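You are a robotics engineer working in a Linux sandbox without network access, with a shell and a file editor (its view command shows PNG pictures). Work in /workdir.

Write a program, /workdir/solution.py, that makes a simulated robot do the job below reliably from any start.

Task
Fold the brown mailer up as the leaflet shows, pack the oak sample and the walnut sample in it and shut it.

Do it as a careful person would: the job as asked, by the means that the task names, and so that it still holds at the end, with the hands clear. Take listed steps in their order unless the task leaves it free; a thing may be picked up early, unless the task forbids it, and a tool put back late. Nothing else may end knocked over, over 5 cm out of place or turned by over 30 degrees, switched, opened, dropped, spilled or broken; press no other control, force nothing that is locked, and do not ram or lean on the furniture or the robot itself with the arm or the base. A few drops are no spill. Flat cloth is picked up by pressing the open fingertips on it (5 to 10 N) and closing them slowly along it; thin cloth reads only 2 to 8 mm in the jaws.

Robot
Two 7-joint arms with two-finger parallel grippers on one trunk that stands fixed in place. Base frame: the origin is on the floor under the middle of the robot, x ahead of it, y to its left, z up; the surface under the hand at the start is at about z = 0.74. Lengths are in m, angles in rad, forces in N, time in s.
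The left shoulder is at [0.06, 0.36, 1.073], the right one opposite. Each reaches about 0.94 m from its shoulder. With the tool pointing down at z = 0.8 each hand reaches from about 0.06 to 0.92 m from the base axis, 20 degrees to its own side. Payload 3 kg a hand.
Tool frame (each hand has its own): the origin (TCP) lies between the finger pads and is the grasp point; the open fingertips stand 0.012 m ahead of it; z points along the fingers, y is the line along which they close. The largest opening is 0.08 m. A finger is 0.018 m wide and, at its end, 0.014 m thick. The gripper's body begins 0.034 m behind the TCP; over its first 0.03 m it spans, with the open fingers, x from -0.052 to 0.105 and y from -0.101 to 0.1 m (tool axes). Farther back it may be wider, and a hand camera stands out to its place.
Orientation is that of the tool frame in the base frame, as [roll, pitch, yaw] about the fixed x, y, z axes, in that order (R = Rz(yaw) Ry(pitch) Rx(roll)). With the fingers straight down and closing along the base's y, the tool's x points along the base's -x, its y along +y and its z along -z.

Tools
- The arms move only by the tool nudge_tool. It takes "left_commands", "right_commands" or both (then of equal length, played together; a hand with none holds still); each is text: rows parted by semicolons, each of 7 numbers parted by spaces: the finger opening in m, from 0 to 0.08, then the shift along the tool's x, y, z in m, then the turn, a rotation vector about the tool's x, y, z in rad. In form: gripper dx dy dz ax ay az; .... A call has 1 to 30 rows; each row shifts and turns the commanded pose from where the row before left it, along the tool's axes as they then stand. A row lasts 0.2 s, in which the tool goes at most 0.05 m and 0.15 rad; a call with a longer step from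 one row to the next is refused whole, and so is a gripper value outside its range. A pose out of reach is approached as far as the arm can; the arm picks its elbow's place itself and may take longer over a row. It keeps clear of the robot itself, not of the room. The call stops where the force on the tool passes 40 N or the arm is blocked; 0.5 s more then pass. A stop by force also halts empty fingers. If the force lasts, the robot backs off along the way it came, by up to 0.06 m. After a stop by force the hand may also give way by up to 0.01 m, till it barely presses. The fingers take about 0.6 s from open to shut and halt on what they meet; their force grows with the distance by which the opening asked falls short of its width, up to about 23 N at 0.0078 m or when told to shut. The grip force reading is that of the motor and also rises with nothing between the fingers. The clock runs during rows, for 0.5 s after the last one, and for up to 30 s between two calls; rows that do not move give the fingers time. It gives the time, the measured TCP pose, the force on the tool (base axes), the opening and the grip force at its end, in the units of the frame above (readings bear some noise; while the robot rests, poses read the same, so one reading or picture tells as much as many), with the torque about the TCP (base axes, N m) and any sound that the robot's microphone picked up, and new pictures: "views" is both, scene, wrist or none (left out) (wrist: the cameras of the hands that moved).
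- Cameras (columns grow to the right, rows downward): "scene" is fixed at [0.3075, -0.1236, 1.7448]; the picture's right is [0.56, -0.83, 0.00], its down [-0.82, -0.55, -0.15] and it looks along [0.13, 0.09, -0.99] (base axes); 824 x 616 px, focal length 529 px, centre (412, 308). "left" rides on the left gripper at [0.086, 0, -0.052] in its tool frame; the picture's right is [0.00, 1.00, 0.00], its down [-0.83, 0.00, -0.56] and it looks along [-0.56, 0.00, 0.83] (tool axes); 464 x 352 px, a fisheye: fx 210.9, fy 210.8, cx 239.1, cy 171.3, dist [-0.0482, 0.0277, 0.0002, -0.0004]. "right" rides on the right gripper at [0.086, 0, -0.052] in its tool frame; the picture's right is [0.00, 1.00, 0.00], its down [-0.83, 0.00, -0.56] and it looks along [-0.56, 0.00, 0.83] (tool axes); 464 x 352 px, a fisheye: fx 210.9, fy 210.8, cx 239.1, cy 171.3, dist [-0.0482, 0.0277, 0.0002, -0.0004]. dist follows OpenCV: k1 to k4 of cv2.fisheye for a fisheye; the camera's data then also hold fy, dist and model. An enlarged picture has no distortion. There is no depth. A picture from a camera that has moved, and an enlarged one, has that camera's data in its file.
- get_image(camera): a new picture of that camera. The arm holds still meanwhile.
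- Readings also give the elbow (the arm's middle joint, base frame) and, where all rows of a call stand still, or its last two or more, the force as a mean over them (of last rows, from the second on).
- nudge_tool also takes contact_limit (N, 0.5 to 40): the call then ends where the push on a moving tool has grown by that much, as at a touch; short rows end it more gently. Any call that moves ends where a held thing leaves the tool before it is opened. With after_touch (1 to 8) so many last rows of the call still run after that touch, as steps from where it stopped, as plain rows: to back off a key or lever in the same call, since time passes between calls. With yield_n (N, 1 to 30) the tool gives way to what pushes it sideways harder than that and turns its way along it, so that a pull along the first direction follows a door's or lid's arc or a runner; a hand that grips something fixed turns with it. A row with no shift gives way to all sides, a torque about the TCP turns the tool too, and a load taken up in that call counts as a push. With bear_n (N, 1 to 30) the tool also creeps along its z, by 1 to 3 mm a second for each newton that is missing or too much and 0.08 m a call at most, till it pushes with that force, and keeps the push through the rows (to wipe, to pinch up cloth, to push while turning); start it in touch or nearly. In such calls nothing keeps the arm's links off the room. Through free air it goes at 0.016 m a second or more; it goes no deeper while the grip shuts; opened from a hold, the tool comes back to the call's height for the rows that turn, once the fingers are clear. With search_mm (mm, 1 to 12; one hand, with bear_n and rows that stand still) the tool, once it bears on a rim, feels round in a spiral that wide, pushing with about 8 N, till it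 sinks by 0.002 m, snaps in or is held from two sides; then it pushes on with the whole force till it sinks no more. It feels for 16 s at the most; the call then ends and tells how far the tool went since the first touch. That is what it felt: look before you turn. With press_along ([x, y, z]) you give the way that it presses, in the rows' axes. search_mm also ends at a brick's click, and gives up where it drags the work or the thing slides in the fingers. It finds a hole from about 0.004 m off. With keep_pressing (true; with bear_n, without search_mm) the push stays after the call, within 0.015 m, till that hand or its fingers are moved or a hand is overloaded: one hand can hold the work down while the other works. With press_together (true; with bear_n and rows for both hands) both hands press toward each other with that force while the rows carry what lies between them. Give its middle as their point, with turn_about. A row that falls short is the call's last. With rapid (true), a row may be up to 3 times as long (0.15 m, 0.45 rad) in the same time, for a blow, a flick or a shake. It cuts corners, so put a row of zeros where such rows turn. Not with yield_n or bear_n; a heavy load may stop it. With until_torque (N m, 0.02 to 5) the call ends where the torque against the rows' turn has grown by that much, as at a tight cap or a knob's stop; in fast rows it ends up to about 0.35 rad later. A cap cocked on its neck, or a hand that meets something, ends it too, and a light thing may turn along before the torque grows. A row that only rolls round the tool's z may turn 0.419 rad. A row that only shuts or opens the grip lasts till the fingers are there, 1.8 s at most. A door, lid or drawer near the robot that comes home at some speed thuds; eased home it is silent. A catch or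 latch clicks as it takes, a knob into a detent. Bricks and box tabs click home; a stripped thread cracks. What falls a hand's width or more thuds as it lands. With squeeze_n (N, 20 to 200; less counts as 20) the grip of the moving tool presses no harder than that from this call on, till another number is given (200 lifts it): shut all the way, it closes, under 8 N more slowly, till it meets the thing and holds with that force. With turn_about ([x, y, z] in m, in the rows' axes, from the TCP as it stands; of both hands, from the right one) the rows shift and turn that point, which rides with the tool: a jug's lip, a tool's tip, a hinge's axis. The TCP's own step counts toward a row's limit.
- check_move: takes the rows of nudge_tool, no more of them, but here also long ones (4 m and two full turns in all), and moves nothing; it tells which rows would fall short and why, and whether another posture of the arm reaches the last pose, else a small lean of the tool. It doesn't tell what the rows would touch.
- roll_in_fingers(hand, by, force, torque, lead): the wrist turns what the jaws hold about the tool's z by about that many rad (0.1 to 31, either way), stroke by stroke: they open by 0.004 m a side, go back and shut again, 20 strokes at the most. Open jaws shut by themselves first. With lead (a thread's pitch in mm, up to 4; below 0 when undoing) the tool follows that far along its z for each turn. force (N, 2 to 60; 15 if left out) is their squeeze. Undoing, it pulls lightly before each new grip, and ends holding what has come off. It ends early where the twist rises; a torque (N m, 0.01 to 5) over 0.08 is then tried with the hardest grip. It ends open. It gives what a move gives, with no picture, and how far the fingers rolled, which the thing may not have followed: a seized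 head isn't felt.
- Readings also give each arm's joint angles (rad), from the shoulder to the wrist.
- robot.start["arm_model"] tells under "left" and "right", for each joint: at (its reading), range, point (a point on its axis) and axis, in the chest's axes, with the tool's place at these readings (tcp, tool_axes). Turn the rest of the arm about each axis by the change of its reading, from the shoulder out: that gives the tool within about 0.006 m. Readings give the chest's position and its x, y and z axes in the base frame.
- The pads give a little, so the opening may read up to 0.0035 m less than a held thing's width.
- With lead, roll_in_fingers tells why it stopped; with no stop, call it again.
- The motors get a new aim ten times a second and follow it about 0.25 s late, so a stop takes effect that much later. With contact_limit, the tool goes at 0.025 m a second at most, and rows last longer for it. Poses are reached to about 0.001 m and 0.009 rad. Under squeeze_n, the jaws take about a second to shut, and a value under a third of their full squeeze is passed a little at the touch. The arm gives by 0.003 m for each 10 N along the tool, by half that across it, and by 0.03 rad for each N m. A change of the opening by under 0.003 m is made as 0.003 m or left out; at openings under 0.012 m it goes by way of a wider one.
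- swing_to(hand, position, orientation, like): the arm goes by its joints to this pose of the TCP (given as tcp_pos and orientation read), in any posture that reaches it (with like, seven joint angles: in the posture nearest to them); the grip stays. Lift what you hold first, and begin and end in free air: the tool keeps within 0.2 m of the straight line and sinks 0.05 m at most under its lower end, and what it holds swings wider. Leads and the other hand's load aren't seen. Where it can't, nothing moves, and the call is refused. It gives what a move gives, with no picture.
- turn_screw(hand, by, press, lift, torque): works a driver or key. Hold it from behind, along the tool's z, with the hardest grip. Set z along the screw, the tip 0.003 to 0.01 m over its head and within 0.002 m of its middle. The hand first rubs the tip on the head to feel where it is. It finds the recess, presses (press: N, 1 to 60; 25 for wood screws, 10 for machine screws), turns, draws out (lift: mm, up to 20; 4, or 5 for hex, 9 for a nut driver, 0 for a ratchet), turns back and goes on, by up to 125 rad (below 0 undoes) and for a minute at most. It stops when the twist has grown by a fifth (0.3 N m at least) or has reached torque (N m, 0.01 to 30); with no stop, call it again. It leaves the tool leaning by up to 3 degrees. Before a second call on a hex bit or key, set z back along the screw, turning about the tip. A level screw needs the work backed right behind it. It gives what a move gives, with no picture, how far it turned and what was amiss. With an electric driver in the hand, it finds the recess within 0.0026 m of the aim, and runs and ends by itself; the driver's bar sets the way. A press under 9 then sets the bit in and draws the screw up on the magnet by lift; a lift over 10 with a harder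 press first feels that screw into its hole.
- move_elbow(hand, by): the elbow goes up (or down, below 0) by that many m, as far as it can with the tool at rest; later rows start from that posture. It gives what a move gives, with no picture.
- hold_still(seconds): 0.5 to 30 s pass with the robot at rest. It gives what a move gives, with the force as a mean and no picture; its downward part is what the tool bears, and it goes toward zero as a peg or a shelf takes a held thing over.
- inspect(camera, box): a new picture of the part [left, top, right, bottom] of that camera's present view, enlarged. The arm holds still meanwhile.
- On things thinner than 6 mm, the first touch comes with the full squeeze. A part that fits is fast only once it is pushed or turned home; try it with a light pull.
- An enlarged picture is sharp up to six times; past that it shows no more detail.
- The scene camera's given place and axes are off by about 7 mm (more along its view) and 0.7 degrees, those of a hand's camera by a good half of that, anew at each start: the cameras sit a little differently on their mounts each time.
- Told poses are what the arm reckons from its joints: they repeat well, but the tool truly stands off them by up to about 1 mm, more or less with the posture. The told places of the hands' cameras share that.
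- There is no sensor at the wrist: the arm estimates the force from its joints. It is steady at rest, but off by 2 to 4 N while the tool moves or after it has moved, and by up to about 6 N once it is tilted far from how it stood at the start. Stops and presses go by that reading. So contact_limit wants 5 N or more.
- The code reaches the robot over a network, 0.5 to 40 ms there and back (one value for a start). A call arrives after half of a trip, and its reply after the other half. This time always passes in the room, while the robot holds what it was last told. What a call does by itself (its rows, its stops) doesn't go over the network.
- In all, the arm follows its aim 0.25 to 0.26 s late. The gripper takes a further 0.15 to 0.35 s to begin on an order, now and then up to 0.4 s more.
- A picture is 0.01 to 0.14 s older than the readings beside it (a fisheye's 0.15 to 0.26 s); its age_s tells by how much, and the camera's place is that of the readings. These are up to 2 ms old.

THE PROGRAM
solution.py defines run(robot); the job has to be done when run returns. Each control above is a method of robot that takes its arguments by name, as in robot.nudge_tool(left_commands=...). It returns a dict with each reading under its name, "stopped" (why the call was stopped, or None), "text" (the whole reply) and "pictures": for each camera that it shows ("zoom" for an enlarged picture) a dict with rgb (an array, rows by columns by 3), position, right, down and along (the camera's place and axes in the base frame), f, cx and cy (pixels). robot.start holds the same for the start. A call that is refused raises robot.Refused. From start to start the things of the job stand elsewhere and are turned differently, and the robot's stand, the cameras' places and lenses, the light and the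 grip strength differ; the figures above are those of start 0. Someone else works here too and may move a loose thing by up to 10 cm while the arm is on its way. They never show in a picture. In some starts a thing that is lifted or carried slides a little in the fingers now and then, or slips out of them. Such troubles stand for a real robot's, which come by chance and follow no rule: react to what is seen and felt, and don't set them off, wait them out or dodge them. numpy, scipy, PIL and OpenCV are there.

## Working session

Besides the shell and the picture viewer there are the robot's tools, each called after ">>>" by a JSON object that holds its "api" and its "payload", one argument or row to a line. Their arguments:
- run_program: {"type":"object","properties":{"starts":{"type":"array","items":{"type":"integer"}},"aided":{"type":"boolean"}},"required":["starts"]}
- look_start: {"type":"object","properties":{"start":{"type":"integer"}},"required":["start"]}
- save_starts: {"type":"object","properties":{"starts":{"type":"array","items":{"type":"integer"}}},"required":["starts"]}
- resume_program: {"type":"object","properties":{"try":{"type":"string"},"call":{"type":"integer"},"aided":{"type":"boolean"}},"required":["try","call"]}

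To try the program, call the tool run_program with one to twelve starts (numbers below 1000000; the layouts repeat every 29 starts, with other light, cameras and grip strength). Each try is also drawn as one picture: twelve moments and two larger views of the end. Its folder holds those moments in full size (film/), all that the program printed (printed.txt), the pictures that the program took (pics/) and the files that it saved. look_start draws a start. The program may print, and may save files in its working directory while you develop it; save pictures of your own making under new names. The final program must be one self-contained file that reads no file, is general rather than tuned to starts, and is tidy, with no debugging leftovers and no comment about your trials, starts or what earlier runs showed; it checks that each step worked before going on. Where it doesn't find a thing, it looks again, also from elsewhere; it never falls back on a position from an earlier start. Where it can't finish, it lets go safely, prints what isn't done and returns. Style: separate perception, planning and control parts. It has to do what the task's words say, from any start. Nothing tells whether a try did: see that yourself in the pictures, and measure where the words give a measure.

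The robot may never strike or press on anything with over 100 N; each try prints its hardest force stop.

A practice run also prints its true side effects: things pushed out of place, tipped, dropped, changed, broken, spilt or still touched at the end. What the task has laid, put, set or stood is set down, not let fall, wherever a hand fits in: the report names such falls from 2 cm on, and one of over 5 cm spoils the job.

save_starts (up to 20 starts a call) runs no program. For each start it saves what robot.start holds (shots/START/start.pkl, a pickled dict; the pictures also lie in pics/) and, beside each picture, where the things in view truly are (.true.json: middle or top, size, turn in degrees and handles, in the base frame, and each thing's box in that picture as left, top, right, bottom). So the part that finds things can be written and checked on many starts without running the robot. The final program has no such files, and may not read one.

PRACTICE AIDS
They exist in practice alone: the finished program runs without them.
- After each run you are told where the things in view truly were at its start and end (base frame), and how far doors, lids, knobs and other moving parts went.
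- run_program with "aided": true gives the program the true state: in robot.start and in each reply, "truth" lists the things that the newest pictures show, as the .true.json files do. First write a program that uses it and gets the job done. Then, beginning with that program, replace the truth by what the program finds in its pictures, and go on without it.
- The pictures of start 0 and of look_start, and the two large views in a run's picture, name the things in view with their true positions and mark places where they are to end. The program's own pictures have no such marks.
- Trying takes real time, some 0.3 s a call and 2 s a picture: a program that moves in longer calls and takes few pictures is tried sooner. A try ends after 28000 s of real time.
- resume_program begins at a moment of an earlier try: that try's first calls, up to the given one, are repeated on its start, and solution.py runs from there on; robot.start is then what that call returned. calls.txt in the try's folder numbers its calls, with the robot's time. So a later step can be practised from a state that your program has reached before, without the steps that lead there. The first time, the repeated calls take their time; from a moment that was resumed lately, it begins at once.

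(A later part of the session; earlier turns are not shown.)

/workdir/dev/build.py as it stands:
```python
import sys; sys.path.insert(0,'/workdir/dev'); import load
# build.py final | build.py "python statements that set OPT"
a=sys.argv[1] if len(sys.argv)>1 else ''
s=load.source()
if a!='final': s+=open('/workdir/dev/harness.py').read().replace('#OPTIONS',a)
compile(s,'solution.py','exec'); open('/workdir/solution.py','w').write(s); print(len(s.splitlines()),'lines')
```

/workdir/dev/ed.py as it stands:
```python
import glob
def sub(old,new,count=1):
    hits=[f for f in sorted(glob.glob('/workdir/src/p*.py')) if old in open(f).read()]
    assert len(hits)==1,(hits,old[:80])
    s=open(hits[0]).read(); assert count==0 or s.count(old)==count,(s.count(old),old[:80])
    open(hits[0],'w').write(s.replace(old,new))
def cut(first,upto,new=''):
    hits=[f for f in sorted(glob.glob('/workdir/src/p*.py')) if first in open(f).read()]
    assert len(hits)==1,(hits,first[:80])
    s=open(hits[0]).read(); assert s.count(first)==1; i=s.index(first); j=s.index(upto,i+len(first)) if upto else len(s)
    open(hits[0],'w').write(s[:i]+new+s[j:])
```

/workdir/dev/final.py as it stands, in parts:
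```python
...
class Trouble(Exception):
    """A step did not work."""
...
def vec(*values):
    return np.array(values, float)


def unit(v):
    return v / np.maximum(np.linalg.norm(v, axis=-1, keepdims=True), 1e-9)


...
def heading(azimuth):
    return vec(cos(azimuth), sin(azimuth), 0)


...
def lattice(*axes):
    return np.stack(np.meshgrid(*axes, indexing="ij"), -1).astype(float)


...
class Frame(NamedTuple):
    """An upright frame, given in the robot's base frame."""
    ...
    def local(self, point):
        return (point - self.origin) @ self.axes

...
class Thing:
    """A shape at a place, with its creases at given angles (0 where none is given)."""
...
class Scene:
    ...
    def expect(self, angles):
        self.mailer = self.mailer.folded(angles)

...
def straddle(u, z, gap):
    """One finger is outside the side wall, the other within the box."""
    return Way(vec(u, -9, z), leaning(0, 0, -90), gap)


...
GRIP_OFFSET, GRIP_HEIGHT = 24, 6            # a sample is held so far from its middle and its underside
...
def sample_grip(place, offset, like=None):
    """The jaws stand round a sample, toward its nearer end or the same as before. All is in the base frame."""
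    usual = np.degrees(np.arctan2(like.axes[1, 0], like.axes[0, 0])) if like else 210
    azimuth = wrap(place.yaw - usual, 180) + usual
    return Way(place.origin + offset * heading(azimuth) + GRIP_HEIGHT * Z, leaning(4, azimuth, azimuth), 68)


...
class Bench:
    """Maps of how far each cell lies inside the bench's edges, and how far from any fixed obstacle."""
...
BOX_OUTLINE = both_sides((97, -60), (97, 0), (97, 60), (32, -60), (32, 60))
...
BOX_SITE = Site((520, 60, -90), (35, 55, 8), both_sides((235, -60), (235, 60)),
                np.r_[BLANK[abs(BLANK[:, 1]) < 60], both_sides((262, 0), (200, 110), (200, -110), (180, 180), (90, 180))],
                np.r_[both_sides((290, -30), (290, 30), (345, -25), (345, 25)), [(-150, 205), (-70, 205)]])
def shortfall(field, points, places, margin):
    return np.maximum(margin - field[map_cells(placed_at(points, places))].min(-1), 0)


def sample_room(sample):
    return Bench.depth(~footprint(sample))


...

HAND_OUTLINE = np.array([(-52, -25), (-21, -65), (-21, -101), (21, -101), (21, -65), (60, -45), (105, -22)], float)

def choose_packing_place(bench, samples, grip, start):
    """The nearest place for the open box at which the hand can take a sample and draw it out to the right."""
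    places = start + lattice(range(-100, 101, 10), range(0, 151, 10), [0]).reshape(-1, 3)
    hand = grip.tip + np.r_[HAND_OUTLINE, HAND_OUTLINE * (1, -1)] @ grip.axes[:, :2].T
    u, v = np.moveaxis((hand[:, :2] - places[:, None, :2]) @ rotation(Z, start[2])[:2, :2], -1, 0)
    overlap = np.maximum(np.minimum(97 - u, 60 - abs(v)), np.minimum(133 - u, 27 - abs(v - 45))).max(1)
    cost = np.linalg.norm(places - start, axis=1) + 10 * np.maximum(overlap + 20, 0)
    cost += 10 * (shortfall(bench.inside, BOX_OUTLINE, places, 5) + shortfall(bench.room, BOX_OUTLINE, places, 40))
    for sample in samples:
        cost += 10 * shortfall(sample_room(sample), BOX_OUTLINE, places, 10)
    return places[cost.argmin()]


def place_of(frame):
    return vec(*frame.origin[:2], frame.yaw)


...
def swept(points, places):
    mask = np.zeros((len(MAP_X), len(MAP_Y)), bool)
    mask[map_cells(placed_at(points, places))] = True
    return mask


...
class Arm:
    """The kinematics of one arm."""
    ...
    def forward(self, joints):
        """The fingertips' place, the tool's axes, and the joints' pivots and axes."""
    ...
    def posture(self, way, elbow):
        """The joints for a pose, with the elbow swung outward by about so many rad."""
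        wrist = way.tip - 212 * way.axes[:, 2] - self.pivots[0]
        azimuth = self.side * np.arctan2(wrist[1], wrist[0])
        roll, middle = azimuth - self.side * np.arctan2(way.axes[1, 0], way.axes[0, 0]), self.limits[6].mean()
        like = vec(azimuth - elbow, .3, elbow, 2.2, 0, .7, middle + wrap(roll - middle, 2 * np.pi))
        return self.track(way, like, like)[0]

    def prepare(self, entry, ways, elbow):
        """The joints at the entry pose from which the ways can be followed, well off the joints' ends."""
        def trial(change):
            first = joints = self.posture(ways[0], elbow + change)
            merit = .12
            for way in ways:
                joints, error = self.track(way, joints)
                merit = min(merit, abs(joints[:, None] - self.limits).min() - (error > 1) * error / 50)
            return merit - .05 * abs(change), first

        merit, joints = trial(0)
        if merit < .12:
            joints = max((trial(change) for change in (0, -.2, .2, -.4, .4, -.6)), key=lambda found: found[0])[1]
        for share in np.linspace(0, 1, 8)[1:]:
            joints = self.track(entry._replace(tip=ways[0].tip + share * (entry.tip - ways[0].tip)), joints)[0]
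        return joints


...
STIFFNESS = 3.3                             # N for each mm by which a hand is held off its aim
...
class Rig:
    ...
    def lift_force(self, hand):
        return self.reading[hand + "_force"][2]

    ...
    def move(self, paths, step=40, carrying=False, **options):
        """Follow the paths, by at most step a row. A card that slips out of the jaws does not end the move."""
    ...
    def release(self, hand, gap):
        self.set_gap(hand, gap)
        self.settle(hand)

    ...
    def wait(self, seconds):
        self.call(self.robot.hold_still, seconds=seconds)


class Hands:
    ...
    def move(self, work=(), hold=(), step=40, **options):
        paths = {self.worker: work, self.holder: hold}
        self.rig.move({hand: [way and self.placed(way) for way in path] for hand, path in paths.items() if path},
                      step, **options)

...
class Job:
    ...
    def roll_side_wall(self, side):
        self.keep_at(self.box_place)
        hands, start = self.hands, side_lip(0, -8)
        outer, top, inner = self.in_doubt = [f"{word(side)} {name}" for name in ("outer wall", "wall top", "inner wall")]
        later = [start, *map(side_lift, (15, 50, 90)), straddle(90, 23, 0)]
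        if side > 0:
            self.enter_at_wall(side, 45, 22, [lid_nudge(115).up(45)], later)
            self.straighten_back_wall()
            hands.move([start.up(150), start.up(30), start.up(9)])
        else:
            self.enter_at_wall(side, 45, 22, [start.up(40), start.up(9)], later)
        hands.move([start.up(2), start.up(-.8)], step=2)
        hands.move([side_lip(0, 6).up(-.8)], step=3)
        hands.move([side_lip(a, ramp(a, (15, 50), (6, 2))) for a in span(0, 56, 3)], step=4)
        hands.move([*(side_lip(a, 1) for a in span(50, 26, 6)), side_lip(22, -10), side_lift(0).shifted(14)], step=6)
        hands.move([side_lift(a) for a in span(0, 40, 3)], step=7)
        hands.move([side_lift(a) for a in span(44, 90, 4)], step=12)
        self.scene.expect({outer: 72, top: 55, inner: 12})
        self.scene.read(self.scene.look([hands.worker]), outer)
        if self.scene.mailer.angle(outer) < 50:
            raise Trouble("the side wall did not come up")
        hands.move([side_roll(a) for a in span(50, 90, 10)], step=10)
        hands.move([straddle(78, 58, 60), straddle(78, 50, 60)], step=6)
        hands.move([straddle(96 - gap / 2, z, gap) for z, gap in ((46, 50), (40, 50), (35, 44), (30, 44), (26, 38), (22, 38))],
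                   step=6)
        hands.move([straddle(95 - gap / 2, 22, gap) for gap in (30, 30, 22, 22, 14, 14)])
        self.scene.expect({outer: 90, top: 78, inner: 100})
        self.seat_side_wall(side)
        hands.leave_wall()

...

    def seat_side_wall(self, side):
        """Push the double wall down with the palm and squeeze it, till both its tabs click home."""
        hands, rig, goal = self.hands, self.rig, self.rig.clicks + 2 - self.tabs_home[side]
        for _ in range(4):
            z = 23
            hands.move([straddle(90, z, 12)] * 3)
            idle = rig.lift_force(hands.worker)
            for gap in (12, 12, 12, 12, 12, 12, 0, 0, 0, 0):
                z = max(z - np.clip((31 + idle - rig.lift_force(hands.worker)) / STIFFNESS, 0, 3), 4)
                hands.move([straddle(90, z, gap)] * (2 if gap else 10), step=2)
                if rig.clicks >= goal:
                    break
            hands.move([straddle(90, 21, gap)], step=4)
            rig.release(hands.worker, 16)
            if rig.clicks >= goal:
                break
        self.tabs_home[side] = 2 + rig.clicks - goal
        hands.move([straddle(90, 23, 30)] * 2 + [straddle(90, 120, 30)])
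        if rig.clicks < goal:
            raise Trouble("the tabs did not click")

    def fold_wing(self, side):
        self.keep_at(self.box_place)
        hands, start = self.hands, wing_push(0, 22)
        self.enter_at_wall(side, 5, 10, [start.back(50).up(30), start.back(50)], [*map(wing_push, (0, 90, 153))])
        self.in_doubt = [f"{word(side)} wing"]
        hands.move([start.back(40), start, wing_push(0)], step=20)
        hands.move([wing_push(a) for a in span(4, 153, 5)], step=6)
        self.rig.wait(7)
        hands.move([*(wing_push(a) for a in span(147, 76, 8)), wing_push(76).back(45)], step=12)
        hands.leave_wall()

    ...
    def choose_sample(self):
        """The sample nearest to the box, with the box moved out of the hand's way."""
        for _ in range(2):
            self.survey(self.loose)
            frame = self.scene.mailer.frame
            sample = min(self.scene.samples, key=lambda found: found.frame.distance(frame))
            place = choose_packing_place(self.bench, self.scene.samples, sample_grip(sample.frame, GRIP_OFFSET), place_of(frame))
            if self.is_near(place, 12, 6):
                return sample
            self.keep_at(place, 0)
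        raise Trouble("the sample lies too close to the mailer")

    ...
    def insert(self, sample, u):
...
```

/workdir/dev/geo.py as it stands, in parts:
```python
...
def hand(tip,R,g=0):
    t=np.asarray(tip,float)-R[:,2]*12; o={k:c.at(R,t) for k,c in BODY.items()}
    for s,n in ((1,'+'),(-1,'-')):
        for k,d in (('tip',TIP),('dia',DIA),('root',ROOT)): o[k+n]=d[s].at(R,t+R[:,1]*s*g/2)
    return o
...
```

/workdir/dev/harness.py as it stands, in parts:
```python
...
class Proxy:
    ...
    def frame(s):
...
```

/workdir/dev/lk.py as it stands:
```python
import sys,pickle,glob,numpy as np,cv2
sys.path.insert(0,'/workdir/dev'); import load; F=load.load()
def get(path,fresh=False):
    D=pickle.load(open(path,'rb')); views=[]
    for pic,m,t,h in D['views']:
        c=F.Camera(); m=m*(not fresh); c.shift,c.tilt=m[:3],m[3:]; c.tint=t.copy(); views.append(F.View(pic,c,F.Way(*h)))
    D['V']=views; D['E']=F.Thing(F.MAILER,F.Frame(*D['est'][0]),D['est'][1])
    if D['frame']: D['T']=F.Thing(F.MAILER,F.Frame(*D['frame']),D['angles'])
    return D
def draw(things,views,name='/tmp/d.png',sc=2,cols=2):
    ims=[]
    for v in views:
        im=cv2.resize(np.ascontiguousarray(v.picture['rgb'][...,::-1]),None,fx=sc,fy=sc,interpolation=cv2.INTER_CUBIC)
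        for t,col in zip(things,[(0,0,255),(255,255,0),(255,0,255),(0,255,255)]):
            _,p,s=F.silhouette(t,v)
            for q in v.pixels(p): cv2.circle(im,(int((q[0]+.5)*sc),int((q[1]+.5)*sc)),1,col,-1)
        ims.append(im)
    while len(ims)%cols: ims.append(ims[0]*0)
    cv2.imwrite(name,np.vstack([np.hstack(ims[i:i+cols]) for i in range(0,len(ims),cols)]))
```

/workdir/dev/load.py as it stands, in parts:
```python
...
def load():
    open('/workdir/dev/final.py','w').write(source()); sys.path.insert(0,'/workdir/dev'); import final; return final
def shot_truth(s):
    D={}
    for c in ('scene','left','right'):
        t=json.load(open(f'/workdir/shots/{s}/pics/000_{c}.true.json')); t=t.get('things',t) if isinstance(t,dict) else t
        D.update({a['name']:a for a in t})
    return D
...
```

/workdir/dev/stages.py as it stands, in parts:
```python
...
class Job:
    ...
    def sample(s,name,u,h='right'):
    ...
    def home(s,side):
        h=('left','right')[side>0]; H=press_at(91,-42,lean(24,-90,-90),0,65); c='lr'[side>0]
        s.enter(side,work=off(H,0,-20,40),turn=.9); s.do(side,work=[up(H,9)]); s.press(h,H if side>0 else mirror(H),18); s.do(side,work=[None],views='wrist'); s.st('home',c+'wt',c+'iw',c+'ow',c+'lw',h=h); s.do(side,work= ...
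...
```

```bash
cd /workdir; cat > /tmp/e2.py <<'E'
import sys; sys.path.insert(0,'/workdir/dev')
from ed import *
cut('HAND_OUTLINE = np.array(','    cost += 10 * (shortfall(bench.inside, BOX_OUTLINE','''OPEN_BOX = np.array([(97, -60, 60, 65), (133, 35, 65, 168), (82, 20, 62, 232)])     # parts: right, front, back, top


def choose_packing_place(bench, samples, hand_outline, start):
    """The nearest place for the open box at which the hand can take a sample and draw it out to the right."""
    places = place_of(start) + lattice(range(-100, 101, 10), range(0, 101, 10), [0]).reshape(-1, 3)
    shifts = (places - place_of(start)) @ start.axes
    u, v, z = np.moveaxis(start.local(hand_outline) - shifts[:, None], -1, 0)[..., None]
    right, front, back, top = OPEN_BOX.T
    overlap = np.where(z < top, np.min([right - u, v - front, back - v], 0), -np.inf).max((1, 2))
    cost = np.linalg.norm(shifts, axis=1) + 10 * np.maximum(overlap + 18, 0)
''')
sub('''    def prepare(self, entry, ways, elbow):''','''    def outline(self, way, elbow):
        """Points round the hand and the wrist, at the height of their undersides, for an upright hand."""
        _, _, pivots, axes = self.forward(self.posture(way, elbow))
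        ring = np.array([58 * heading(azimuth) - 50 * Z for azimuth in range(0, 360, 30)])
        hubs = pivots[4] + np.array([0 * Z, 90 * axes[5], 60 * unit(pivots[3] - pivots[4])])
        body = np.array([(x, side * y, -46) for x, y in ((-52, 25), (-21, 101), (21, 101), (60, 50), (105, 22)) for side in (-1, 1)])
        return np.vstack([way.tip + body @ way.axes.T, *(hub + ring for hub in hubs)])

    def prepare(self, entry, ways, elbow):''')
sub('''            place = choose_packing_place(self.bench, self.scene.samples, sample_grip(sample.frame, GRIP_OFFSET), place_of(frame))
''','''            outline = self.hands.arms["right"].outline(sample_grip(sample.frame, GRIP_OFFSET), .5)
            place = choose_packing_place(self.bench, self.scene.samples, outline, frame)
''')
cut('    def seat_side_wall(self, side):','    def fold_wing','''    def seat_side_wall(self, side):
        """Squeeze the double wall to bring its tabs over their slots; then ease the grip and push them home."""
        hands, rig, goal = self.hands, self.rig, self.rig.clicks + 2 - self.tabs_home[side]
        for gap, dwell in [(0, 2), (12, 1), (0, 4), (12, 2), (0, 8), (12, 2), (0, 8)]:
            z = 23
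            hands.move([straddle(90, z, gap)] * 5)
            idle = rig.lift_force(hands.worker)
            while z > 4 and rig.clicks < goal and rig.lift_force(hands.worker) - idle < 23:
                z -= min(4, (28 + idle - rig.lift_force(hands.worker)) / STIFFNESS)
                hands.move([straddle(90, z, gap)], step=2)
            rig.wait(dwell)
            hands.move([straddle(90, 21, gap)], step=4)
            rig.release(hands.worker, 12)
            if rig.clicks >= goal:
                break
        self.tabs_home[side] = 2 + rig.clicks - goal
        hands.move([straddle(90, 23, 30)] * 3 + [straddle(90, 120, 30)])
        if rig.clicks < goal:
            raise Trouble("the tabs did not click")

''')
sub('''        self.scene.expect({outer: 90, top: 78, inner: 100})
''','''        self.scene.expect({outer: 90, top: 78, inner: 100, "back wall": 87, "front wall": 89})
''')
E
python3 /tmp/e2.py; cat > /tmp/q.py <<'E'
import sys; sys.path.insert(0,'/workdir/dev')
from lk import *
np.set_printoptions(precision=1,suppress=True)
D=get('runs/091_start11/look_370.pkl'); S=pickle.load(open('/workdir/shots/11/start.pkl','rb')); A=F.Arm(S,'right')
st=pickle.load(open('runs/091_start11/state_365.pkl','rb')); b=F.Bench.__new__(F.Bench); b.__dict__.update(st['bench'])
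sm=[F.Thing(F.SAMPLE,F.Frame(F.vec(*np.array(q['centre'][:2])*1e3,740),q['yaw'])) for k,q in D['truth'].items() if 'sample' in k]
for s in sm:
    o=A.outline(F.sample_grip(s.frame,24),.5); print(F.place_of(s.frame),F.choose_packing_place(b,sm,o,D['T'].frame),F.place_of(D['T'].frame))
print(D['T'].frame.local(o)[10:].min(0),D['T'].frame.local(o)[10:].max(0))
fr=F.Frame(F.vec(520,60,740),-90)
for k in range(29):
    T=load.shot_truth(k); sm=[F.Thing(F.SAMPLE,F.Frame(F.vec(*np.array(q['centre'][:2])*1e3,740),q['yaw'])) for n,q in T.items() if 'sample' in n]
    out=[]
    for s in sm:
        way=F.sample_room(s)[F.swept(F.BOX_SITE.low,[F.place_of(fr)])].min()<12
        if not way: out.append((F.place_of(s.frame),F.choose_packing_place(b,[],A.outline(F.sample_grip(s.frame,24),.5),fr)-F.place_of(fr)))
    print(k,*[str(a)+str(c[:2]) for a,c in out])
E
python3 /tmp/q.py
```

```text
[ 419. -221. -163.] [520.7  62.7 -92.1] [520.7  62.7 -92.1]
[743. -33. -11.] [440.7  62.7 -92.1] [520.7  62.7 -92.1]
[  7.    4.4 165.5] [220.6 175.8 202.6]
0 [ 394. -258.   83.][0. 0.]
1 [ 474. -322.    7.][0. 0.] [ 594. -222.  -96.][0. 0.]
2
3 [ 776. -162.   53.][0. 0.] [799.  10.  55.][-10.   0.]
4 [ 367. -238.   33.][0. 0.] [ 626.  -66. -103.][ 0. 20.]
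5
6 [ 425. -201.  -39.][0. 0.] [ 717. -251.  143.][0. 0.]
7
8
9 [ 399. -235.   75.][0. 0.]
10
11
12 [ 610. -195.   18.][0. 0.]
13 [ 418. -187.   -9.][0. 0.]
14 [ 383. -239.  177.][0. 0.] [ 598. -225.  -90.][0. 0.]
15
16 [ 364. -208.  153.][0. 0.]
17 [ 319. -216.  -35.][0. 0.] [ 461. -228.   96.][0. 0.]
18 [ 421. -269.  -90.][0. 0.] [ 674. -270.   26.][0. 0.]
19 [ 363. -205.  136.][0. 0.]
20
21
22 [ 363. -188.   91.][0. 0.] [ 572. -227.   92.][0. 0.]
23
24
25 [ 347. -199. -169.][0. 0.]
26
27
28
```

```bash
cd /workdir; python3 dev/build.py "OPT.update(oracle=False); ATTEMPTS=3"
```

```text
1963 lines
```

>>> {"api": "run_program", "payload": {
  "starts": [3,12,19,25],
  "aided": true
}}

```text
start 3: the program ran to its end; ended at 66 s after 63 calls; force stops 0; side effects: none; picture: runs/092_start3/film.png
truly, at the start (base frame, m): brown mailer middle [0.575, 0.148, 0.741], turned -173.0 degrees; oak sample middle [0.776, -0.162, 0.748], turned 53.0 degrees; brown mailer inside top [0.575, 0.144, 0.743], turned -173.0 degrees; walnut sample middle [0.799, 0.01, 0.748], turned 55.0 degrees; brown mailer right front ear middle [0.45, 0.218, 0.741], turned to -0.0 degrees (shut 90.0, open 0.0); brown mailer front wall middle [0.564, 0.234, 0.741], turned to 0.0 degrees (shut 90.0, open 0.0); brown mailer tuck flap middle [0.607, -0.105, 0.741], turned to -0.0 degrees (shut 90.0, open 0.0); brown mailer right outer wall middle [0.452, 0.132, 0.741], turned to -0.0 degrees (shut 90.0, open 0.0); brown mailer right wall top middle [0.418, 0.128, 0.741], turned to 0.0 degrees (shut 90.0, open 0.0); brown mailer right lid wing middle [0.493, -0.037, 0.741], turned to 0.0 degrees (shut 90.0, open 0.0); brown mailer lid middle [0.596, -0.023, 0.741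], turned to -0.0 degrees (shut 90.0, open 0.0); brown mailer left front ear middle [0.678, 0.247, 0.741], turned to -0.0 degrees (shut 90.0, open 0.0); brown mailer right inner wall middle [0.385, 0.124, 0.741], turned to 0.0 degrees (shut 90.0, open 0.0); brown mailer left lid wing middle [0.7, -0.011, 0.741], turned to 0.0 degrees (shut 90.0, open 0.0); brown mailer left outer wall middle [0.698, 0.163, 0.741], turned to -0.0 degrees (shut 90.0, open 0.0); brown mailer right back ear middle [0.472, 0.048, 0.741], turned to 0.0 degrees (shut 90.0, open 0.0)
truly, at the end (base frame, m): brown mailer middle [0.575, 0.147, 0.742], turned -173.0 degrees; oak sample middle [0.776, -0.162, 0.748], turned 53.0 degrees; brown mailer inside top [0.576, 0.144, 0.743], turned -173.0 degrees; walnut sample middle [0.799, 0.01, 0.748], turned 55.0 degrees; brown mailer right front ear middle [0.45, 0.218, 0.742], turned to 0.0 degrees (shut 90.0, open 0.0); brown mailer right lid wing middle [0.493, -0.037, 0.742], turned to 0.0 degrees (shut 90.0, open 0.0); brown mailer front wall middle [0.564, 0.234, 0.741], turned to 0.0 degrees (shut 90.0, open 0.0); brown mailer tuck flap middle [0.607, -0.105, 0.742], turned to -0.0 degrees (shut 90.0, open 0.0); brown mailer right outer wall middle [0.452, 0.132, 0.742], turned to 0.0 degrees (shut 90.0, open 0.0); brown mailer right wall top middle [0.419, 0.128, 0.742], turned to -0.0 degrees (shut 90.0, open 0.0); brown mailer lid middle [0.597, -0.024, 0.742], turned to 0.0 degrees (shut 90.0, open 0.0); brown mailer right back ear middle [0.472, 0.048, 0.742], turned to 0.0 degrees (shut 90.0, open 0.0); brown mailer right inner wall middle [0.386, 0.124, 0.742], turned to -0.0 degrees (shut 90.0, open 0.0); brown mailer left front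 ear middle [0.678, 0.247, 0.742], turned to 0.0 degrees (shut 90.0, open 0.0); brown mailer back wall middle [0.586, 0.061, 0.741], turned to -0.0 degrees (shut 90.0, open 0.0); red sanding drum middle [0.318, 0.52, 0.75], turned 135.0 degrees
truly, parts that move: brown mailer right front ear turns from 90 (shut) to 0 (open) degrees: -0 at the start, -0 to -0 on the way, 0 at the end; brown mailer front wall turns from 90 (shut) to 0 (open) degrees: 0 at the start, 0 to 0 on the way, 0 at the end; brown mailer tuck flap turns from 90 (shut) to 0 (open) degrees: -0 at the start, -0 to -0 on the way, -0 at the end; brown mailer right outer wall turns from 90 (shut) to 0 (open) degrees: -0 at the start, -0 to -0 on the way, 0 at the end; brown mailer right wall top turns from 90 (shut) to 0 (open) degrees: 0 at the start, 0 to 0 on the way, -0 at the end; brown mailer right lid wing turns from 90 (shut) to 0 (open) degrees: 0 at the start, 0 to 0 on the way, 0 at the end; brown mailer lid turns from 90 (shut) to 0 (open) degrees: -0 at the start, -0 to -0 on the way, 0 at the end; brown mailer left front ear turns from 90 (shut) to 0 (open) degrees: -0 at the start, -0 to -0 on the way, 0 at the end
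   (fit sup 0.00)
   stop 10 stopped in row 16 (left hand): the force on the tool changed by as much as was asked; the commanded pose now lies on the
   follow 14 True sup 0.69 err [ 6.4 -0.9 -0.2] -0.2
find the blank n14 t18 real28 True at [568.7 147.6 187. ] err [ 6.4 -0.9 -0.2] -0.2 | 
   follow 29 True sup 0.86 err [ 0.3 -0.  -0.2] 0.1
calibrate the cameras n29 t34 real50 True at [574.8 147.4 187.3] err [ 0.3 -0.  -0.2] 0.1 | 
   mounts [-5.7 -1.4  0.1 -4.1 -3.2 -2.1] [-2.8 -2.1  6.7  2.   7.4 -5. ] z 740.0997472122028
   sample 45 True sup 0.86 oak [-0.2  2. ] -1.1
   sample 45 True sup 0.84 wal [-0.5  1.4] -0.6
choose where to work n45 t55 real77 True at [574.5 147.7 187.3] err [ 0.4 -0.4 -0.2] 0.1 | 
   places [540. 160. -84.] [550. 200. -84.] [array([ 775.8, -160. ,   51.9]), array([798.5,  11.4,  54.4])]
Could not make room on the bench: the robot refused: it found no way there; nothing moved
   sample 51 True sup 0.83 oak [-0.4  2. ] -1.1
   sample 51 True sup 0.84 wal [-0.6  1.4] -0.7
Could not make room on the bench: the robot refused: it found no way there; nothing moved
   sample 57 True sup 0.88 oak [-0.4  1.9] -1.1
   sample 57 True sup 0.84 wal [-0.5  1.4] -0.7
Could not make room on the bench: the robot refused: it found no way there; nothing moved
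make room on the bench n60 t66 real99 False at [574.5 147.7 187.3] err [ 0.5 -0.4 -0.2] 0.1 | 
Not done: make room on the bench; lay the blank in place; fold the front wall; raise the tuck flap's edge; fold the back wall; fold the right ears; fold the left ears; roll the right wall in; roll the left wall in; pack the first sample; pack the second sample; fold the right wing; fold the left wing; shut the lid

start 12: the program ran to its end; ended at 831 s after 456 calls; force stops 0; side effects: none; picture: runs/092_start12/film.png
truly, at the start (base frame, m): brown mailer middle [0.504, 0.187, 0.741], turned 122.0 degrees; oak sample middle [0.373, -0.138, 0.748], turned -80.0 degrees; brown mailer inside top [0.5, 0.185, 0.743], turned 122.0 degrees; walnut sample middle [0.61, -0.195, 0.748], turned 18.0 degrees; brown mailer right outer wall middle [0.438, 0.292, 0.741], turned to -0.0 degrees (shut 90.0, open 0.0); brown mailer right wall top middle [0.42, 0.321, 0.741], turned to 0.0 degrees (shut 90.0, open 0.0); brown mailer right inner wall middle [0.402, 0.349, 0.741], turned to 0.0 degrees (shut 90.0, open 0.0); brown mailer right back ear middle [0.37, 0.239, 0.741], turned to 0.0 degrees (shut 90.0, open 0.0); brown mailer right front ear middle [0.515, 0.33, 0.741], turned to -0.0 degrees (shut 90.0, open 0.0); brown mailer back wall middle [0.43, 0.141, 0.741], turned to -0.0 degrees (shut 90.0, open 0.0); brown mailer front wall middle [0.577, 0.234, 0.741], turned to 0.0 degrees (shut 90.0, open 0.0); brown mailer right lid wing middle [0.302, 0.184, 0.741], turned to 0.0 degrees (shut 90.0, open 0.0); brown mailer lid middle [0.358, 0.096, 0.741], turned to -0.0 degrees (shut 90.0, open 0.0); end bracket middle [0.475, -0.338, 0.757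], turned 5.0 degrees; brown mailer left outer wall middle [0.57, 0.082, 0.741], turned to -0.0 degrees (shut 90.0, open 0.0); brown mailer left back ear middle [0.493, 0.045, 0.741], turned to 0.0 degrees (shut 90.0, open 0.0)
truly, at the end (base frame, m): brown mailer right wall top middle [0.502, -0.008, 0.803], turned to 81.1 degrees (shut 90.0, open 0.0); mailer leaflet middle [0.833, 0.178, 0.873], turned -87.0 degrees; brown mailer right lid wing middle [0.503, 0.0, 0.778], turned to 89.8 degrees (shut 90.0, open 0.0); brown mailer right outer wall middle [0.502, -0.011, 0.772], turned to 89.6 degrees (shut 90.0, open 0.0); brown mailer right inner wall middle [0.502, -0.004, 0.774], turned to 98.2 degrees (shut 90.0, open 0.0); brown mailer left wall top middle [0.501, 0.173, 0.803], turned to 80.9 degrees (shut 90.0, open 0.0); brown mailer lid middle [0.502, 0.082, 0.8], turned to 91.2 degrees (shut 90.0, open 0.0); brown mailer left lid wing middle [0.502, 0.165, 0.778], turned to 89.0 degrees (shut 90.0, open 0.0); brown mailer left outer wall middle [0.501, 0.176, 0.772], turned to 89.6 degrees (shut 90.0, open 0.0); brown mailer left inner wall middle [0.501, 0.169, 0.774], turned to 98.4 degrees (shut 90.0, open 0.0); brown mailer front wall middle [0.445, 0.082, 0.772], turned to 89.2 degrees (shut 90.0, open 0.0); brown mailer tuck flap middle [0.448, 0.082, 0.771], turned to 88.3 degrees (shut 90.0, open 0.0); brown mailer back wall middle [0.558, 0.083, 0.772], turned to 91.2 degrees (shut 90.0, open 0.0); end bracket middle [0.475, -0.338, 0.757], turned 5.0 degrees; knurled screw middle [0.668, 0.543, 0.764], turned 90.0 degrees; screw stand middle [0.668, 0.573, 0.753], turned -90.0 degrees
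truly, parts that move: brown mailer right outer wall turns from 90 (shut) to 0 (open) degrees: -0 at the start, -1.3 to 90.4 on the way, 89.6 at the end; brown mailer right wall top turns from 90 (shut) to 0 (open) degrees: 0 at the start, -0.3 to 99 on the way, 81.1 at the end; brown mailer right inner wall turns from 90 (shut) to 0 (open) degrees: 0 at the start, 0 to 110.5 on the way, 98.2 at the end; brown mailer right back ear turns from 90 (shut) to 0 (open) degrees: 0 at the start, -16.4 to 142.5 on the way, 89.5 at the end; brown mailer right front ear turns from 90 (shut) to 0 (open) degrees: -0 at the start, -12 to 145.6 on the way, 89.5 at the end; brown mailer back wall turns from 90 (shut) to 0 (open) degrees: -0 at the start, -0 to 143.6 on the way, 91.2 at the end; brown mailer front wall turns from 90 (shut) to 0 (open) degrees: 0 at the start, 0 to 140.6 on the way, 89.2 at the end; brown mailer right lid wing turns from 90 (shut) to 0 (open) degrees: 0 at the start, 0 to 151.6 on the way, 89.8 at the end
w=89 lbe=90 lfe=90 liw=98 low=90 lwt=81 lid=9 rbe=90 rfe=90 riw=98 row=90 rwt=81
   sample 332 True sup 0.75 wal [-0.1  0.4] 0.4
   sample 332 True sup 0.93 oak [0.5 0.7] -1.0
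   sample 336 True sup 0.88 wal [1.2 0.1] 0.3
   sample 339 True sup 0.87 wal [1.7 0.1] 0.4
   sample 342 True sup 0.86 wal [ 1.8 -0. ] 0.3
   follow 350 True sup 0.95 err [ 0.  -0.2 -0.1] -0.1
   sample 352 True sup 0.78 wal [2.7 0.3] -0.6
   follow 361 True sup 0.93 err [-0.1 -0.6 -0.1] 0.0
   follow 361 True sup 0.93 err [-0.1 -0.6 -0.1] 0.0
pack the first sample n361 t647 real1449 True at [504.4  82.1 270. ] err [-0.1 -0.6 -0.1] 0.0 | bw=89 fw=89 lbe=90 lfe=90 liw=98 low=90 lwt=81 lid=9 rbe=90 rfe=90 riw=98 row=90 rwt=81
   sample 365 True sup 0.93 oak [0.4 0.6] -0.7
   sample 369 True sup 0.88 oak [0.4 1.1] -0.3
   sample 372 True sup 0.88 oak [-0.1  1.6] -0.1
   sample 375 True sup 0.88 oak [0.3 1.3] -0.5
   follow 383 True sup 0.95 err [-0.4 -0.3 -0.1] -0.1
   sample 385 True sup 0.81 oak [ 2.  -0.1] -0.2
   follow 394 True sup 0.93 err [-0.  -0.6 -0.1] 0.0
   follow 394 True sup 0.93 err [-0.  -0.6 -0.1] 0.0
pack the second sample n394 t684 real1514 True at [504.4  82.  270. ] err [-0.  -0.6 -0.1] 0.0 | bw=89 fw=89 lbe=90 lfe=90 liw=98 low=90 lwt=81 lid=9 rbe=90 rfe=90 riw=98 row=90 rwt=81
   follow 400 True sup 0.85 err [ 0.2 -0.2 -0.1] -0.2
   follow 414 True sup 0.95 err [-0.7 -0.6 -0.1] -0.3
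   read 414 right wing 90 true 89.8 
   follow 414 True sup 0.95 err [-0.6 -0.6 -0.1] -0.4
fold the right wing n414 t730 real1637 True at [504.4  82.6 269.6] err [-0.6 -0.6 -0.1] -0.4 | bw=89 fw=89 lbe=90 lfe=90 liw=98 low=90 lwt=81 lid=10 rbe=90 rfe=90 riw=98 row=90 rwt=81 rw=90
   follow 420 True sup 0.91 err [-1.5  0.7 -0.1] -0.2
   follow 434 True sup 0.92 err [-0.5  0.4 -0.1] 0.1
   read 434 left wing 88 true 88.8 
   follow 434 True sup 0.92 err [-0.5  0.4 -0.1] 0.1
fold the left wing n434 t778 real1749 True at [506.7  82.8 269.8] err [-0.5  0.4 -0.1] 0.1 | bw=90 fw=89 lbe=90 lfe=90 liw=98 low=90 lwt=81 lw=89 lid=10 rbe=90 rfe=90 riw=98 row=90 rwt=81 rw=90
   follow 440 True sup 0.91 err [ 0.1  0.8 -0.1] 0.1
   follow 456 True sup 0.97 err [-0.1 -0.1 -0.1] 0.0
   read 456 lid 88 true 91.2 
   follow 456 True sup 0.97 err [-0.1 -0.1 -0.1] 0.1
shut the lid n456 t831 real1857 True at [501.6  82.5 270.4] err [-0.1 -0.1 -0.1] 0.1 | bw=91 fw=89 lbe=90 lfe=90 liw=98 low=90 lwt=81 lw=89 lid=91 rbe=90 rfe=90 riw=98 row=90 rwt=81 rw=90 tf=88
The samples are packed and the mailer is shut.

start 19: the program ran to its end; ended at 773 s after 429 calls; force stops 1, the hardest at 40 N; side effects: none; picture: runs/092_start19/film.png
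truly, at the start (base frame, m): brown mailer middle [0.452, 0.1, 0.741], turned -26.0 degrees; oak sample middle [0.4, -0.085, 0.748], turned 172.0 degrees; brown mailer inside top [0.453, 0.104, 0.743], turned -26.0 degrees; walnut sample middle [0.363, -0.205, 0.748], turned 136.0 degrees; brown mailer right lid wing middle [0.622, 0.209, 0.741], turned to 0.0 degrees (shut 90.0, open 0.0); brown mailer lid middle [0.528, 0.255, 0.741], turned to -0.0 degrees (shut 90.0, open 0.0); brown mailer right front ear middle [0.517, -0.027, 0.741], turned to -0.0 degrees (shut 90.0, open 0.0); brown mailer right back ear middle [0.593, 0.126, 0.741], turned to 0.0 degrees (shut 90.0, open 0.0); brown mailer tuck flap middle [0.564, 0.328, 0.741], turned to -0.0 degrees (shut 90.0, open 0.0); brown mailer back wall middle [0.49, 0.179, 0.741], turned to -0.0 degrees (shut 90.0, open 0.0); end bracket middle [0.525, -0.338, 0.757], turned 5.0 degrees; brown mailer front wall middle [0.413, 0.023, 0.741], turned to 0.0 degrees (shut 90.0, open 0.0); brown mailer left lid wing middle [0.435, 0.302, 0.741], turned to 0.0 degrees (shut 90.0, open 0.0); brown mailer right outer wall middle [0.563, 0.045, 0.741], turned to -0.0 degrees (shut 90.0, open 0.0); brown mailer right wall top middle [0.593, 0.03, 0.741], turned to 0.0 degrees (shut 90.0, open 0.0); brown mailer right inner wall middle [0.623, 0.016, 0.741], turned to 0.0 degrees (shut 90.0, open 0.0)
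truly, at the end (base frame, m): brown mailer right wall top middle [0.534, -0.03, 0.803], turned to 80.6 degrees (shut 90.0, open 0.0); brown mailer right lid wing middle [0.535, -0.022, 0.778], turned to 89.3 degrees (shut 90.0, open 0.0); brown mailer right outer wall middle [0.535, -0.034, 0.772], turned to 89.6 degrees (shut 90.0, open 0.0); brown mailer right inner wall middle [0.534, -0.027, 0.774], turned to 98.7 degrees (shut 90.0, open 0.0); brown mailer left wall top middle [0.527, 0.15, 0.803], turned to 80.8 degrees (shut 90.0, open 0.0); brown mailer lid middle [0.531, 0.06, 0.8], turned to 91.4 degrees (shut 90.0, open 0.0); mailer leaflet middle [0.875, 0.124, 0.873], turned -90.0 degrees; brown mailer left lid wing middle [0.529, 0.142, 0.778], turned to 89.8 degrees (shut 90.0, open 0.0); brown mailer left outer wall middle [0.527, 0.153, 0.772], turned to 89.6 degrees (shut 90.0, open 0.0); brown mailer left inner wall middle [0.528, 0.146, 0.774], turned to 98.4 degrees (shut 90.0, open 0.0); brown mailer front wall middle [0.474, 0.058, 0.772], turned to 89.3 degrees (shut 90.0, open 0.0); brown mailer back wall middle [0.587, 0.062, 0.772], turned to 91.0 degrees (shut 90.0, open 0.0); end bracket middle [0.529, -0.35, 0.757], turned 15.0 degrees; knurled screw middle [0.718, 0.543, 0.764], turned 90.0 degrees; chain link middle [0.413, -0.425, 0.757], turned 0.0 degrees; screw stand middle [0.718, 0.573, 0.753], turned -90.0 degrees
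truly, parts that move: brown mailer right lid wing turns from 90 (shut) to 0 (open) degrees: 0 at the start, 0 to 153.9 on the way, 89.3 at the end; brown mailer lid turns from 90 (shut) to 0 (open) degrees: -0 at the start, -0 to 91.4 on the way, 91.4 at the end; brown mailer right front ear turns from 90 (shut) to 0 (open) degrees: -0 at the start, -10.2 to 143 on the way, 89.5 at the end; brown mailer right back ear turns from 90 (shut) to 0 (open) degrees: 0 at the start, -15.8 to 140.9 on the way, 89.5 at the end; brown mailer tuck flap turns from 90 (shut) to 0 (open) degrees: -0 at the start, -17.9 to 117.8 on the way, 88.2 at the end; brown mailer back wall turns from 90 (shut) to 0 (open) degrees: -0 at the start, -0 to 143.3 on the way, 91 at the end; brown mailer front wall turns from 90 (shut) to 0 (open) degrees: 0 at the start, 0 to 139.8 on the way, 89.3 at the end; brown mailer left lid wing turns from 90 (shut) to 0 (open) degrees: 0 at the start, 0 to 151.7 on the way, 89.8 at the end
low=90 lwt=81 lid=5 rbe=90 rfe=90 riw=99 row=90 rwt=81 tf=1
   sample 305 True sup 0.89 wal [0.9 0.8] 0.1
   sample 305 True sup 0.90 oak [1.3 1.4] 0.5
   sample 309 True sup 0.87 wal [ 1.2 -0.8] -0.4
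   sample 312 True sup 0.85 wal [ 1.6 -1. ] -0.4
   sample 315 True sup 0.76 wal [ 1.3 -1.5] 0.0
   follow 323 True sup 0.96 err [ 1.  -0.8 -0.1] 0.1
   sample 325 True sup 0.81 wal [1.8 0.9] -0.6
   follow 334 True sup 0.94 err [ 0.2 -1.2 -0.1] 0.2
   follow 334 True sup 0.94 err [ 0.2 -1.2 -0.1] 0.2
pack the first sample n334 t593 real1281 True at [530.5  60.3 271.6] err [ 0.2 -1.2 -0.1] 0.2 | bw=89 fw=89 lbe=90 lfe=90 liw=98 low=90 lwt=81 lid=5 rbe=90 rfe=90 riw=99 row=90 rwt=81 tf=1
   sample 338 True sup 0.89 oak [1.  1.5] 0.5
   sample 342 True sup 0.81 oak [ 1.2 -0.1] -0.1
   sample 345 True sup 0.78 oak [ 1.7 -0.2] 0.1
   sample 348 True sup 0.77 oak [ 1.8 -0.3] 0.3
   follow 356 True sup 0.96 err [ 0.9 -0.8 -0.1] 0.0
   sample 358 True sup 0.80 oak [2.3 0.6] -0.0
   follow 367 True sup 0.94 err [ 0.2 -1.2 -0.1] 0.2
   follow 367 True sup 0.94 err [ 0.2 -1.2 -0.1] 0.2
pack the second sample n367 t629 real1338 True at [530.5  60.3 271.6] err [ 0.2 -1.2 -0.1] 0.2 | bw=89 fw=89 lbe=90 lfe=90 liw=98 low=90 lwt=81 lid=5 rbe=90 rfe=90 riw=99 row=90 rwt=81 tf=1
   follow 373 True sup 0.89 err [ 0.4  0.3 -0.1] -0.2
   follow 387 True sup 0.95 err [-0.8 -0.9 -0.1] -0.4
   read 387 right wing 92 true 89.4 
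   follow 387 True sup 0.95 err [-0.8 -0.9 -0.1] -0.4
fold the right wing n387 t674 real1476 True at [533.1  61.5 271.5] err [-0.8 -0.9 -0.1] -0.4 | bw=90 fw=89 lbe=90 lfe=90 liw=98 low=90 lwt=81 lid=9 rbe=90 rfe=90 riw=99 row=90 rwt=81 rw=89 tf=1
   follow 393 True sup 0.91 err [-1.6 -0.6 -0.1] -0.1
   follow 407 True sup 0.93 err [-0.7 -0.4 -0.1] 0.3
   read 407 left wing 98 true 89.9 
   follow 407 True sup 0.93 err [-0.7 -0.4 -0.1] 0.4
fold the left wing n407 t720 real1600 True at [533.6  61.4 271.6] err [-0.7 -0.4 -0.1] 0.4 | bw=90 fw=90 lbe=90 lfe=90 liw=98 low=90 lwt=81 lw=90 lid=8 rbe=90 rfe=90 riw=99 row=90 rwt=81 rw=89 tf=1
   follow 413 True sup 0.91 err [ 1.3 -0.2 -0.1] 0.2
   follow 429 True sup 0.97 err [ 0.2 -1.  -0.1] -0.3
   read 429 lid 88 true 91.4 
   follow 429 True sup 0.97 err [ 0.2 -1.  -0.1] -0.3
shut the lid n429 t773 real1695 True at [530.   59.8 272.2] err [ 0.2 -1.  -0.1] -0.3 | bw=91 fw=89 lbe=90 lfe=90 liw=98 low=90 lwt=81 lw=90 lid=91 rbe=90 rfe=90 riw=99 row=90 rwt=81 rw=89 tf=88
The samples are packed and the mailer is shut.

start 25: the program ran to its end; ended at 181 s after 147 calls; force stops 0; side effects: none; picture: runs/092_start25/film.png
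truly, at the start (base frame, m): brown mailer middle [0.343, 0.092, 0.741], turned -98.0 degrees; oak sample middle [0.347, -0.199, 0.748], turned -169.0 degrees; brown mailer inside top [0.347, 0.092, 0.743], turned -98.0 degrees; walnut sample middle [0.481, -0.196, 0.748], turned 137.0 degrees; brown mailer left lid wing middle [0.529, 0.171, 0.741], turned to 0.0 degrees (shut 90.0, open 0.0); brown mailer left back ear middle [0.444, 0.194, 0.741], turned to 0.0 degrees (shut 90.0, open 0.0); brown mailer lid middle [0.514, 0.068, 0.741], turned to -0.0 degrees (shut 90.0, open 0.0); brown mailer back wall middle [0.429, 0.08, 0.741], turned to -0.0 degrees (shut 90.0, open 0.0); brown mailer tuck flap middle [0.595, 0.056, 0.741], turned to -0.0 degrees (shut 90.0, open 0.0); brown mailer left outer wall middle [0.361, 0.215, 0.741], turned to -0.0 degrees (shut 90.0, open 0.0); brown mailer left wall top middle [0.365, 0.249, 0.741], turned to 0.0 degrees (shut 90.0, open 0.0); end bracket middle [0.475, -0.388, 0.757], turned 5.0 degrees; brown mailer left inner wall middle [0.37, 0.282, 0.741], turned to 0.0 degrees (shut 90.0, open 0.0); mailer leaflet middle [0.793, 0.124, 0.873], turned -87.0 degrees; brown mailer right lid wing middle [0.5, -0.036, 0.741], turned to 0.0 degrees (shut 90.0, open 0.0); brown mailer right back ear middle [0.412, -0.034, 0.741], turned to 0.0 degrees (shut 90.0, open 0.0)
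truly, at the end (base frame, m): brown mailer middle [0.33, 0.097, 0.742], turned -89.0 degrees; oak sample middle [0.339, -0.25, 0.748], turned -169.0 degrees; brown mailer inside top [0.334, 0.097, 0.743], turned -89.0 degrees; walnut sample middle [0.474, -0.279, 0.748], turned 137.0 degrees; brown mailer left back ear middle [0.415, 0.213, 0.742], turned to 0.0 degrees (shut 90.0, open 0.0); brown mailer left lid wing middle [0.502, 0.203, 0.742], turned to 0.0 degrees (shut 90.0, open 0.0); brown mailer right back ear middle [0.417, -0.017, 0.742], turned to 0.0 degrees (shut 90.0, open 0.0); brown mailer left inner wall middle [0.328, 0.288, 0.742], turned to 0.0 degrees (shut 90.0, open 0.0); brown mailer right inner wall middle [0.332, -0.094, 0.742], turned to 0.0 degrees (shut 90.0, open 0.0); brown mailer left wall top middle [0.329, 0.255, 0.741], turned to 0.0 degrees (shut 90.0, open 0.0); brown mailer right lid wing middle [0.504, -0.006, 0.742], turned to 0.0 degrees (shut 90.0, open 0.0); brown mailer right wall top middle [0.332, -0.061, 0.742], turned to 0.0 degrees (shut 90.0, open 0.0); brown mailer left outer wall middle [0.329, 0.221, 0.742], turned to -0.0 degrees (shut 90.0, open 0.0); brown mailer right outer wall middle [0.331, -0.027, 0.742], turned to -0.0 degrees (shut 90.0, open 0.0); red sanding drum middle [0.493, 0.493, 0.75], turned 90.0 degrees; brown mailer back wall middle [0.417, 0.098, 0.742], turned to -0.0 degrees (shut 90.0, open 0.0)
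truly, parts that move: brown mailer left lid wing turns from 90 (shut) to 0 (open) degrees: 0 at the start, 0 to 0 on the way, 0 at the end; brown mailer left back ear turns from 90 (shut) to 0 (open) degrees: 0 at the start, 0 to 0 on the way, 0 at the end; brown mailer lid turns from 90 (shut) to 0 (open) degrees: -0 at the start, -0 to -0 on the way, 0 at the end; brown mailer back wall turns from 90 (shut) to 0 (open) degrees: -0 at the start, -0 to -0 on the way, -0 at the end; brown mailer tuck flap turns from 90 (shut) to 0 (open) degrees: -0 at the start, -0 to -0 on the way, 0 at the end; brown mailer left outer wall turns from 90 (shut) to 0 (open) degrees: -0 at the start, -0 to -0 on the way, -0 at the end; brown mailer left wall top turns from 90 (shut) to 0 (open) degrees: 0 at the start, 0 to 0 on the way, 0 at the end; brown mailer left inner wall turns from 90 (shut) to 0 (open) degrees: 0 at the start, 0 to 0 on the way, 0 at the end
   (fit sup 0.12)
   stop 10 stopped in row 15 (left hand): the force on the tool changed by as much as was asked; the commanded pose now lies on the
   follow 14 True sup 0.96 err [ 0.3 -1.5  0. ] 0.1
find the blank n14 t18 real27 True at [341.6  92.3 262. ] err [ 0.3 -1.5  0. ] 0.1 | 
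   follow 29 True sup 0.96 err [0.4 1.  0. ] 0.0
calibrate the cameras n29 t32 real48 True at [344.   91.9 261.8] err [0.4 1.  0. ] 0.0 | 
   mounts [-4.5 -2.5 -0.3 -4.7  4.8 -1.6] [-0.1  0.1  3.9  0.7 -2.3 -0.8] z 740.3000694271075
   sample 45 True sup 0.93 oak [ 1.2 -0.1] 0.1
   sample 45 True sup 0.90 wal [ 0.1 -0.1] 0.0
choose where to work n45 t52 real75 True at [344.3  91.4 261.9] err [0.8 1.3 0. ] 0.1 | 
   places [330. 100. -88.] [480.  60. -88.] [array([ 348.2, -199.1,   11.1]), array([ 481.1, -196.1,  137. ])]
   sample 49 True sup 0.88 oak [ 1.  -0.4] 0.0
   sample 52 True sup 0.88 oak [ 1.1 -0.4] 0.2
   sample 55 True sup 0.82 oak [1.6 0. ] 0.4
   sample 67 True sup 0.93 oak [0.8 0.5] 0.0
   sample 67 True sup 0.90 wal [0.  0.1] 0.1
   sample 71 True sup 0.85 wal [ 0.2 -2.1] 0.4
   sample 74 True sup 0.88 wal [ 0.4 -2. ] 0.5
   sample 77 True sup 0.87 wal [ 0.7 -1.6] 0.7
   sample 89 True sup 0.92 oak [0.9 0.6] 0.2
   sample 89 True sup 0.91 wal [1.1 0.3] -0.4
make room on the bench n89 t107 real148 True at [344.1  91.4 261.9] err [0.9 1.2 0. ] 0.1 | 
   follow 95 True sup 0.89 err [-0.2  0.2 -0. ] -0.3
lay the blank in place n105 t129 real168 True at [331.3  96.5 270.5] err [ 0.8  1.  -0. ] -0.0 | 
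   (fit sup 0.47)
   follow 111 False sup 0.51 err [ 0.8  1.  -0. ] 0.0
Could not fold the front wall: the mailer has moved
   (fit sup 0.54)
   follow 125 False sup 0.53 err [ 0.9  1.1 -0. ] 0.0
Could not fold the front wall: the mailer has moved
   (fit sup 0.54)
   follow 139 False sup 0.53 err [ 0.9  1.  -0. ] 0.1
Could not fold the front wall: the mailer has moved
fold the front wall n147 t181 real229 False at [331.2  96.4 270.5] err [ 0.8  0.9 -0. ] -0.0 | 
Not done: fold the front wall; raise the tuck flap's edge; fold the back wall; fold the right ears; fold the left ears; roll the right wall in; roll the left wall in; pack the first sample; pack the second sample; fold the right wing; fold the left wing; shut the lid
```

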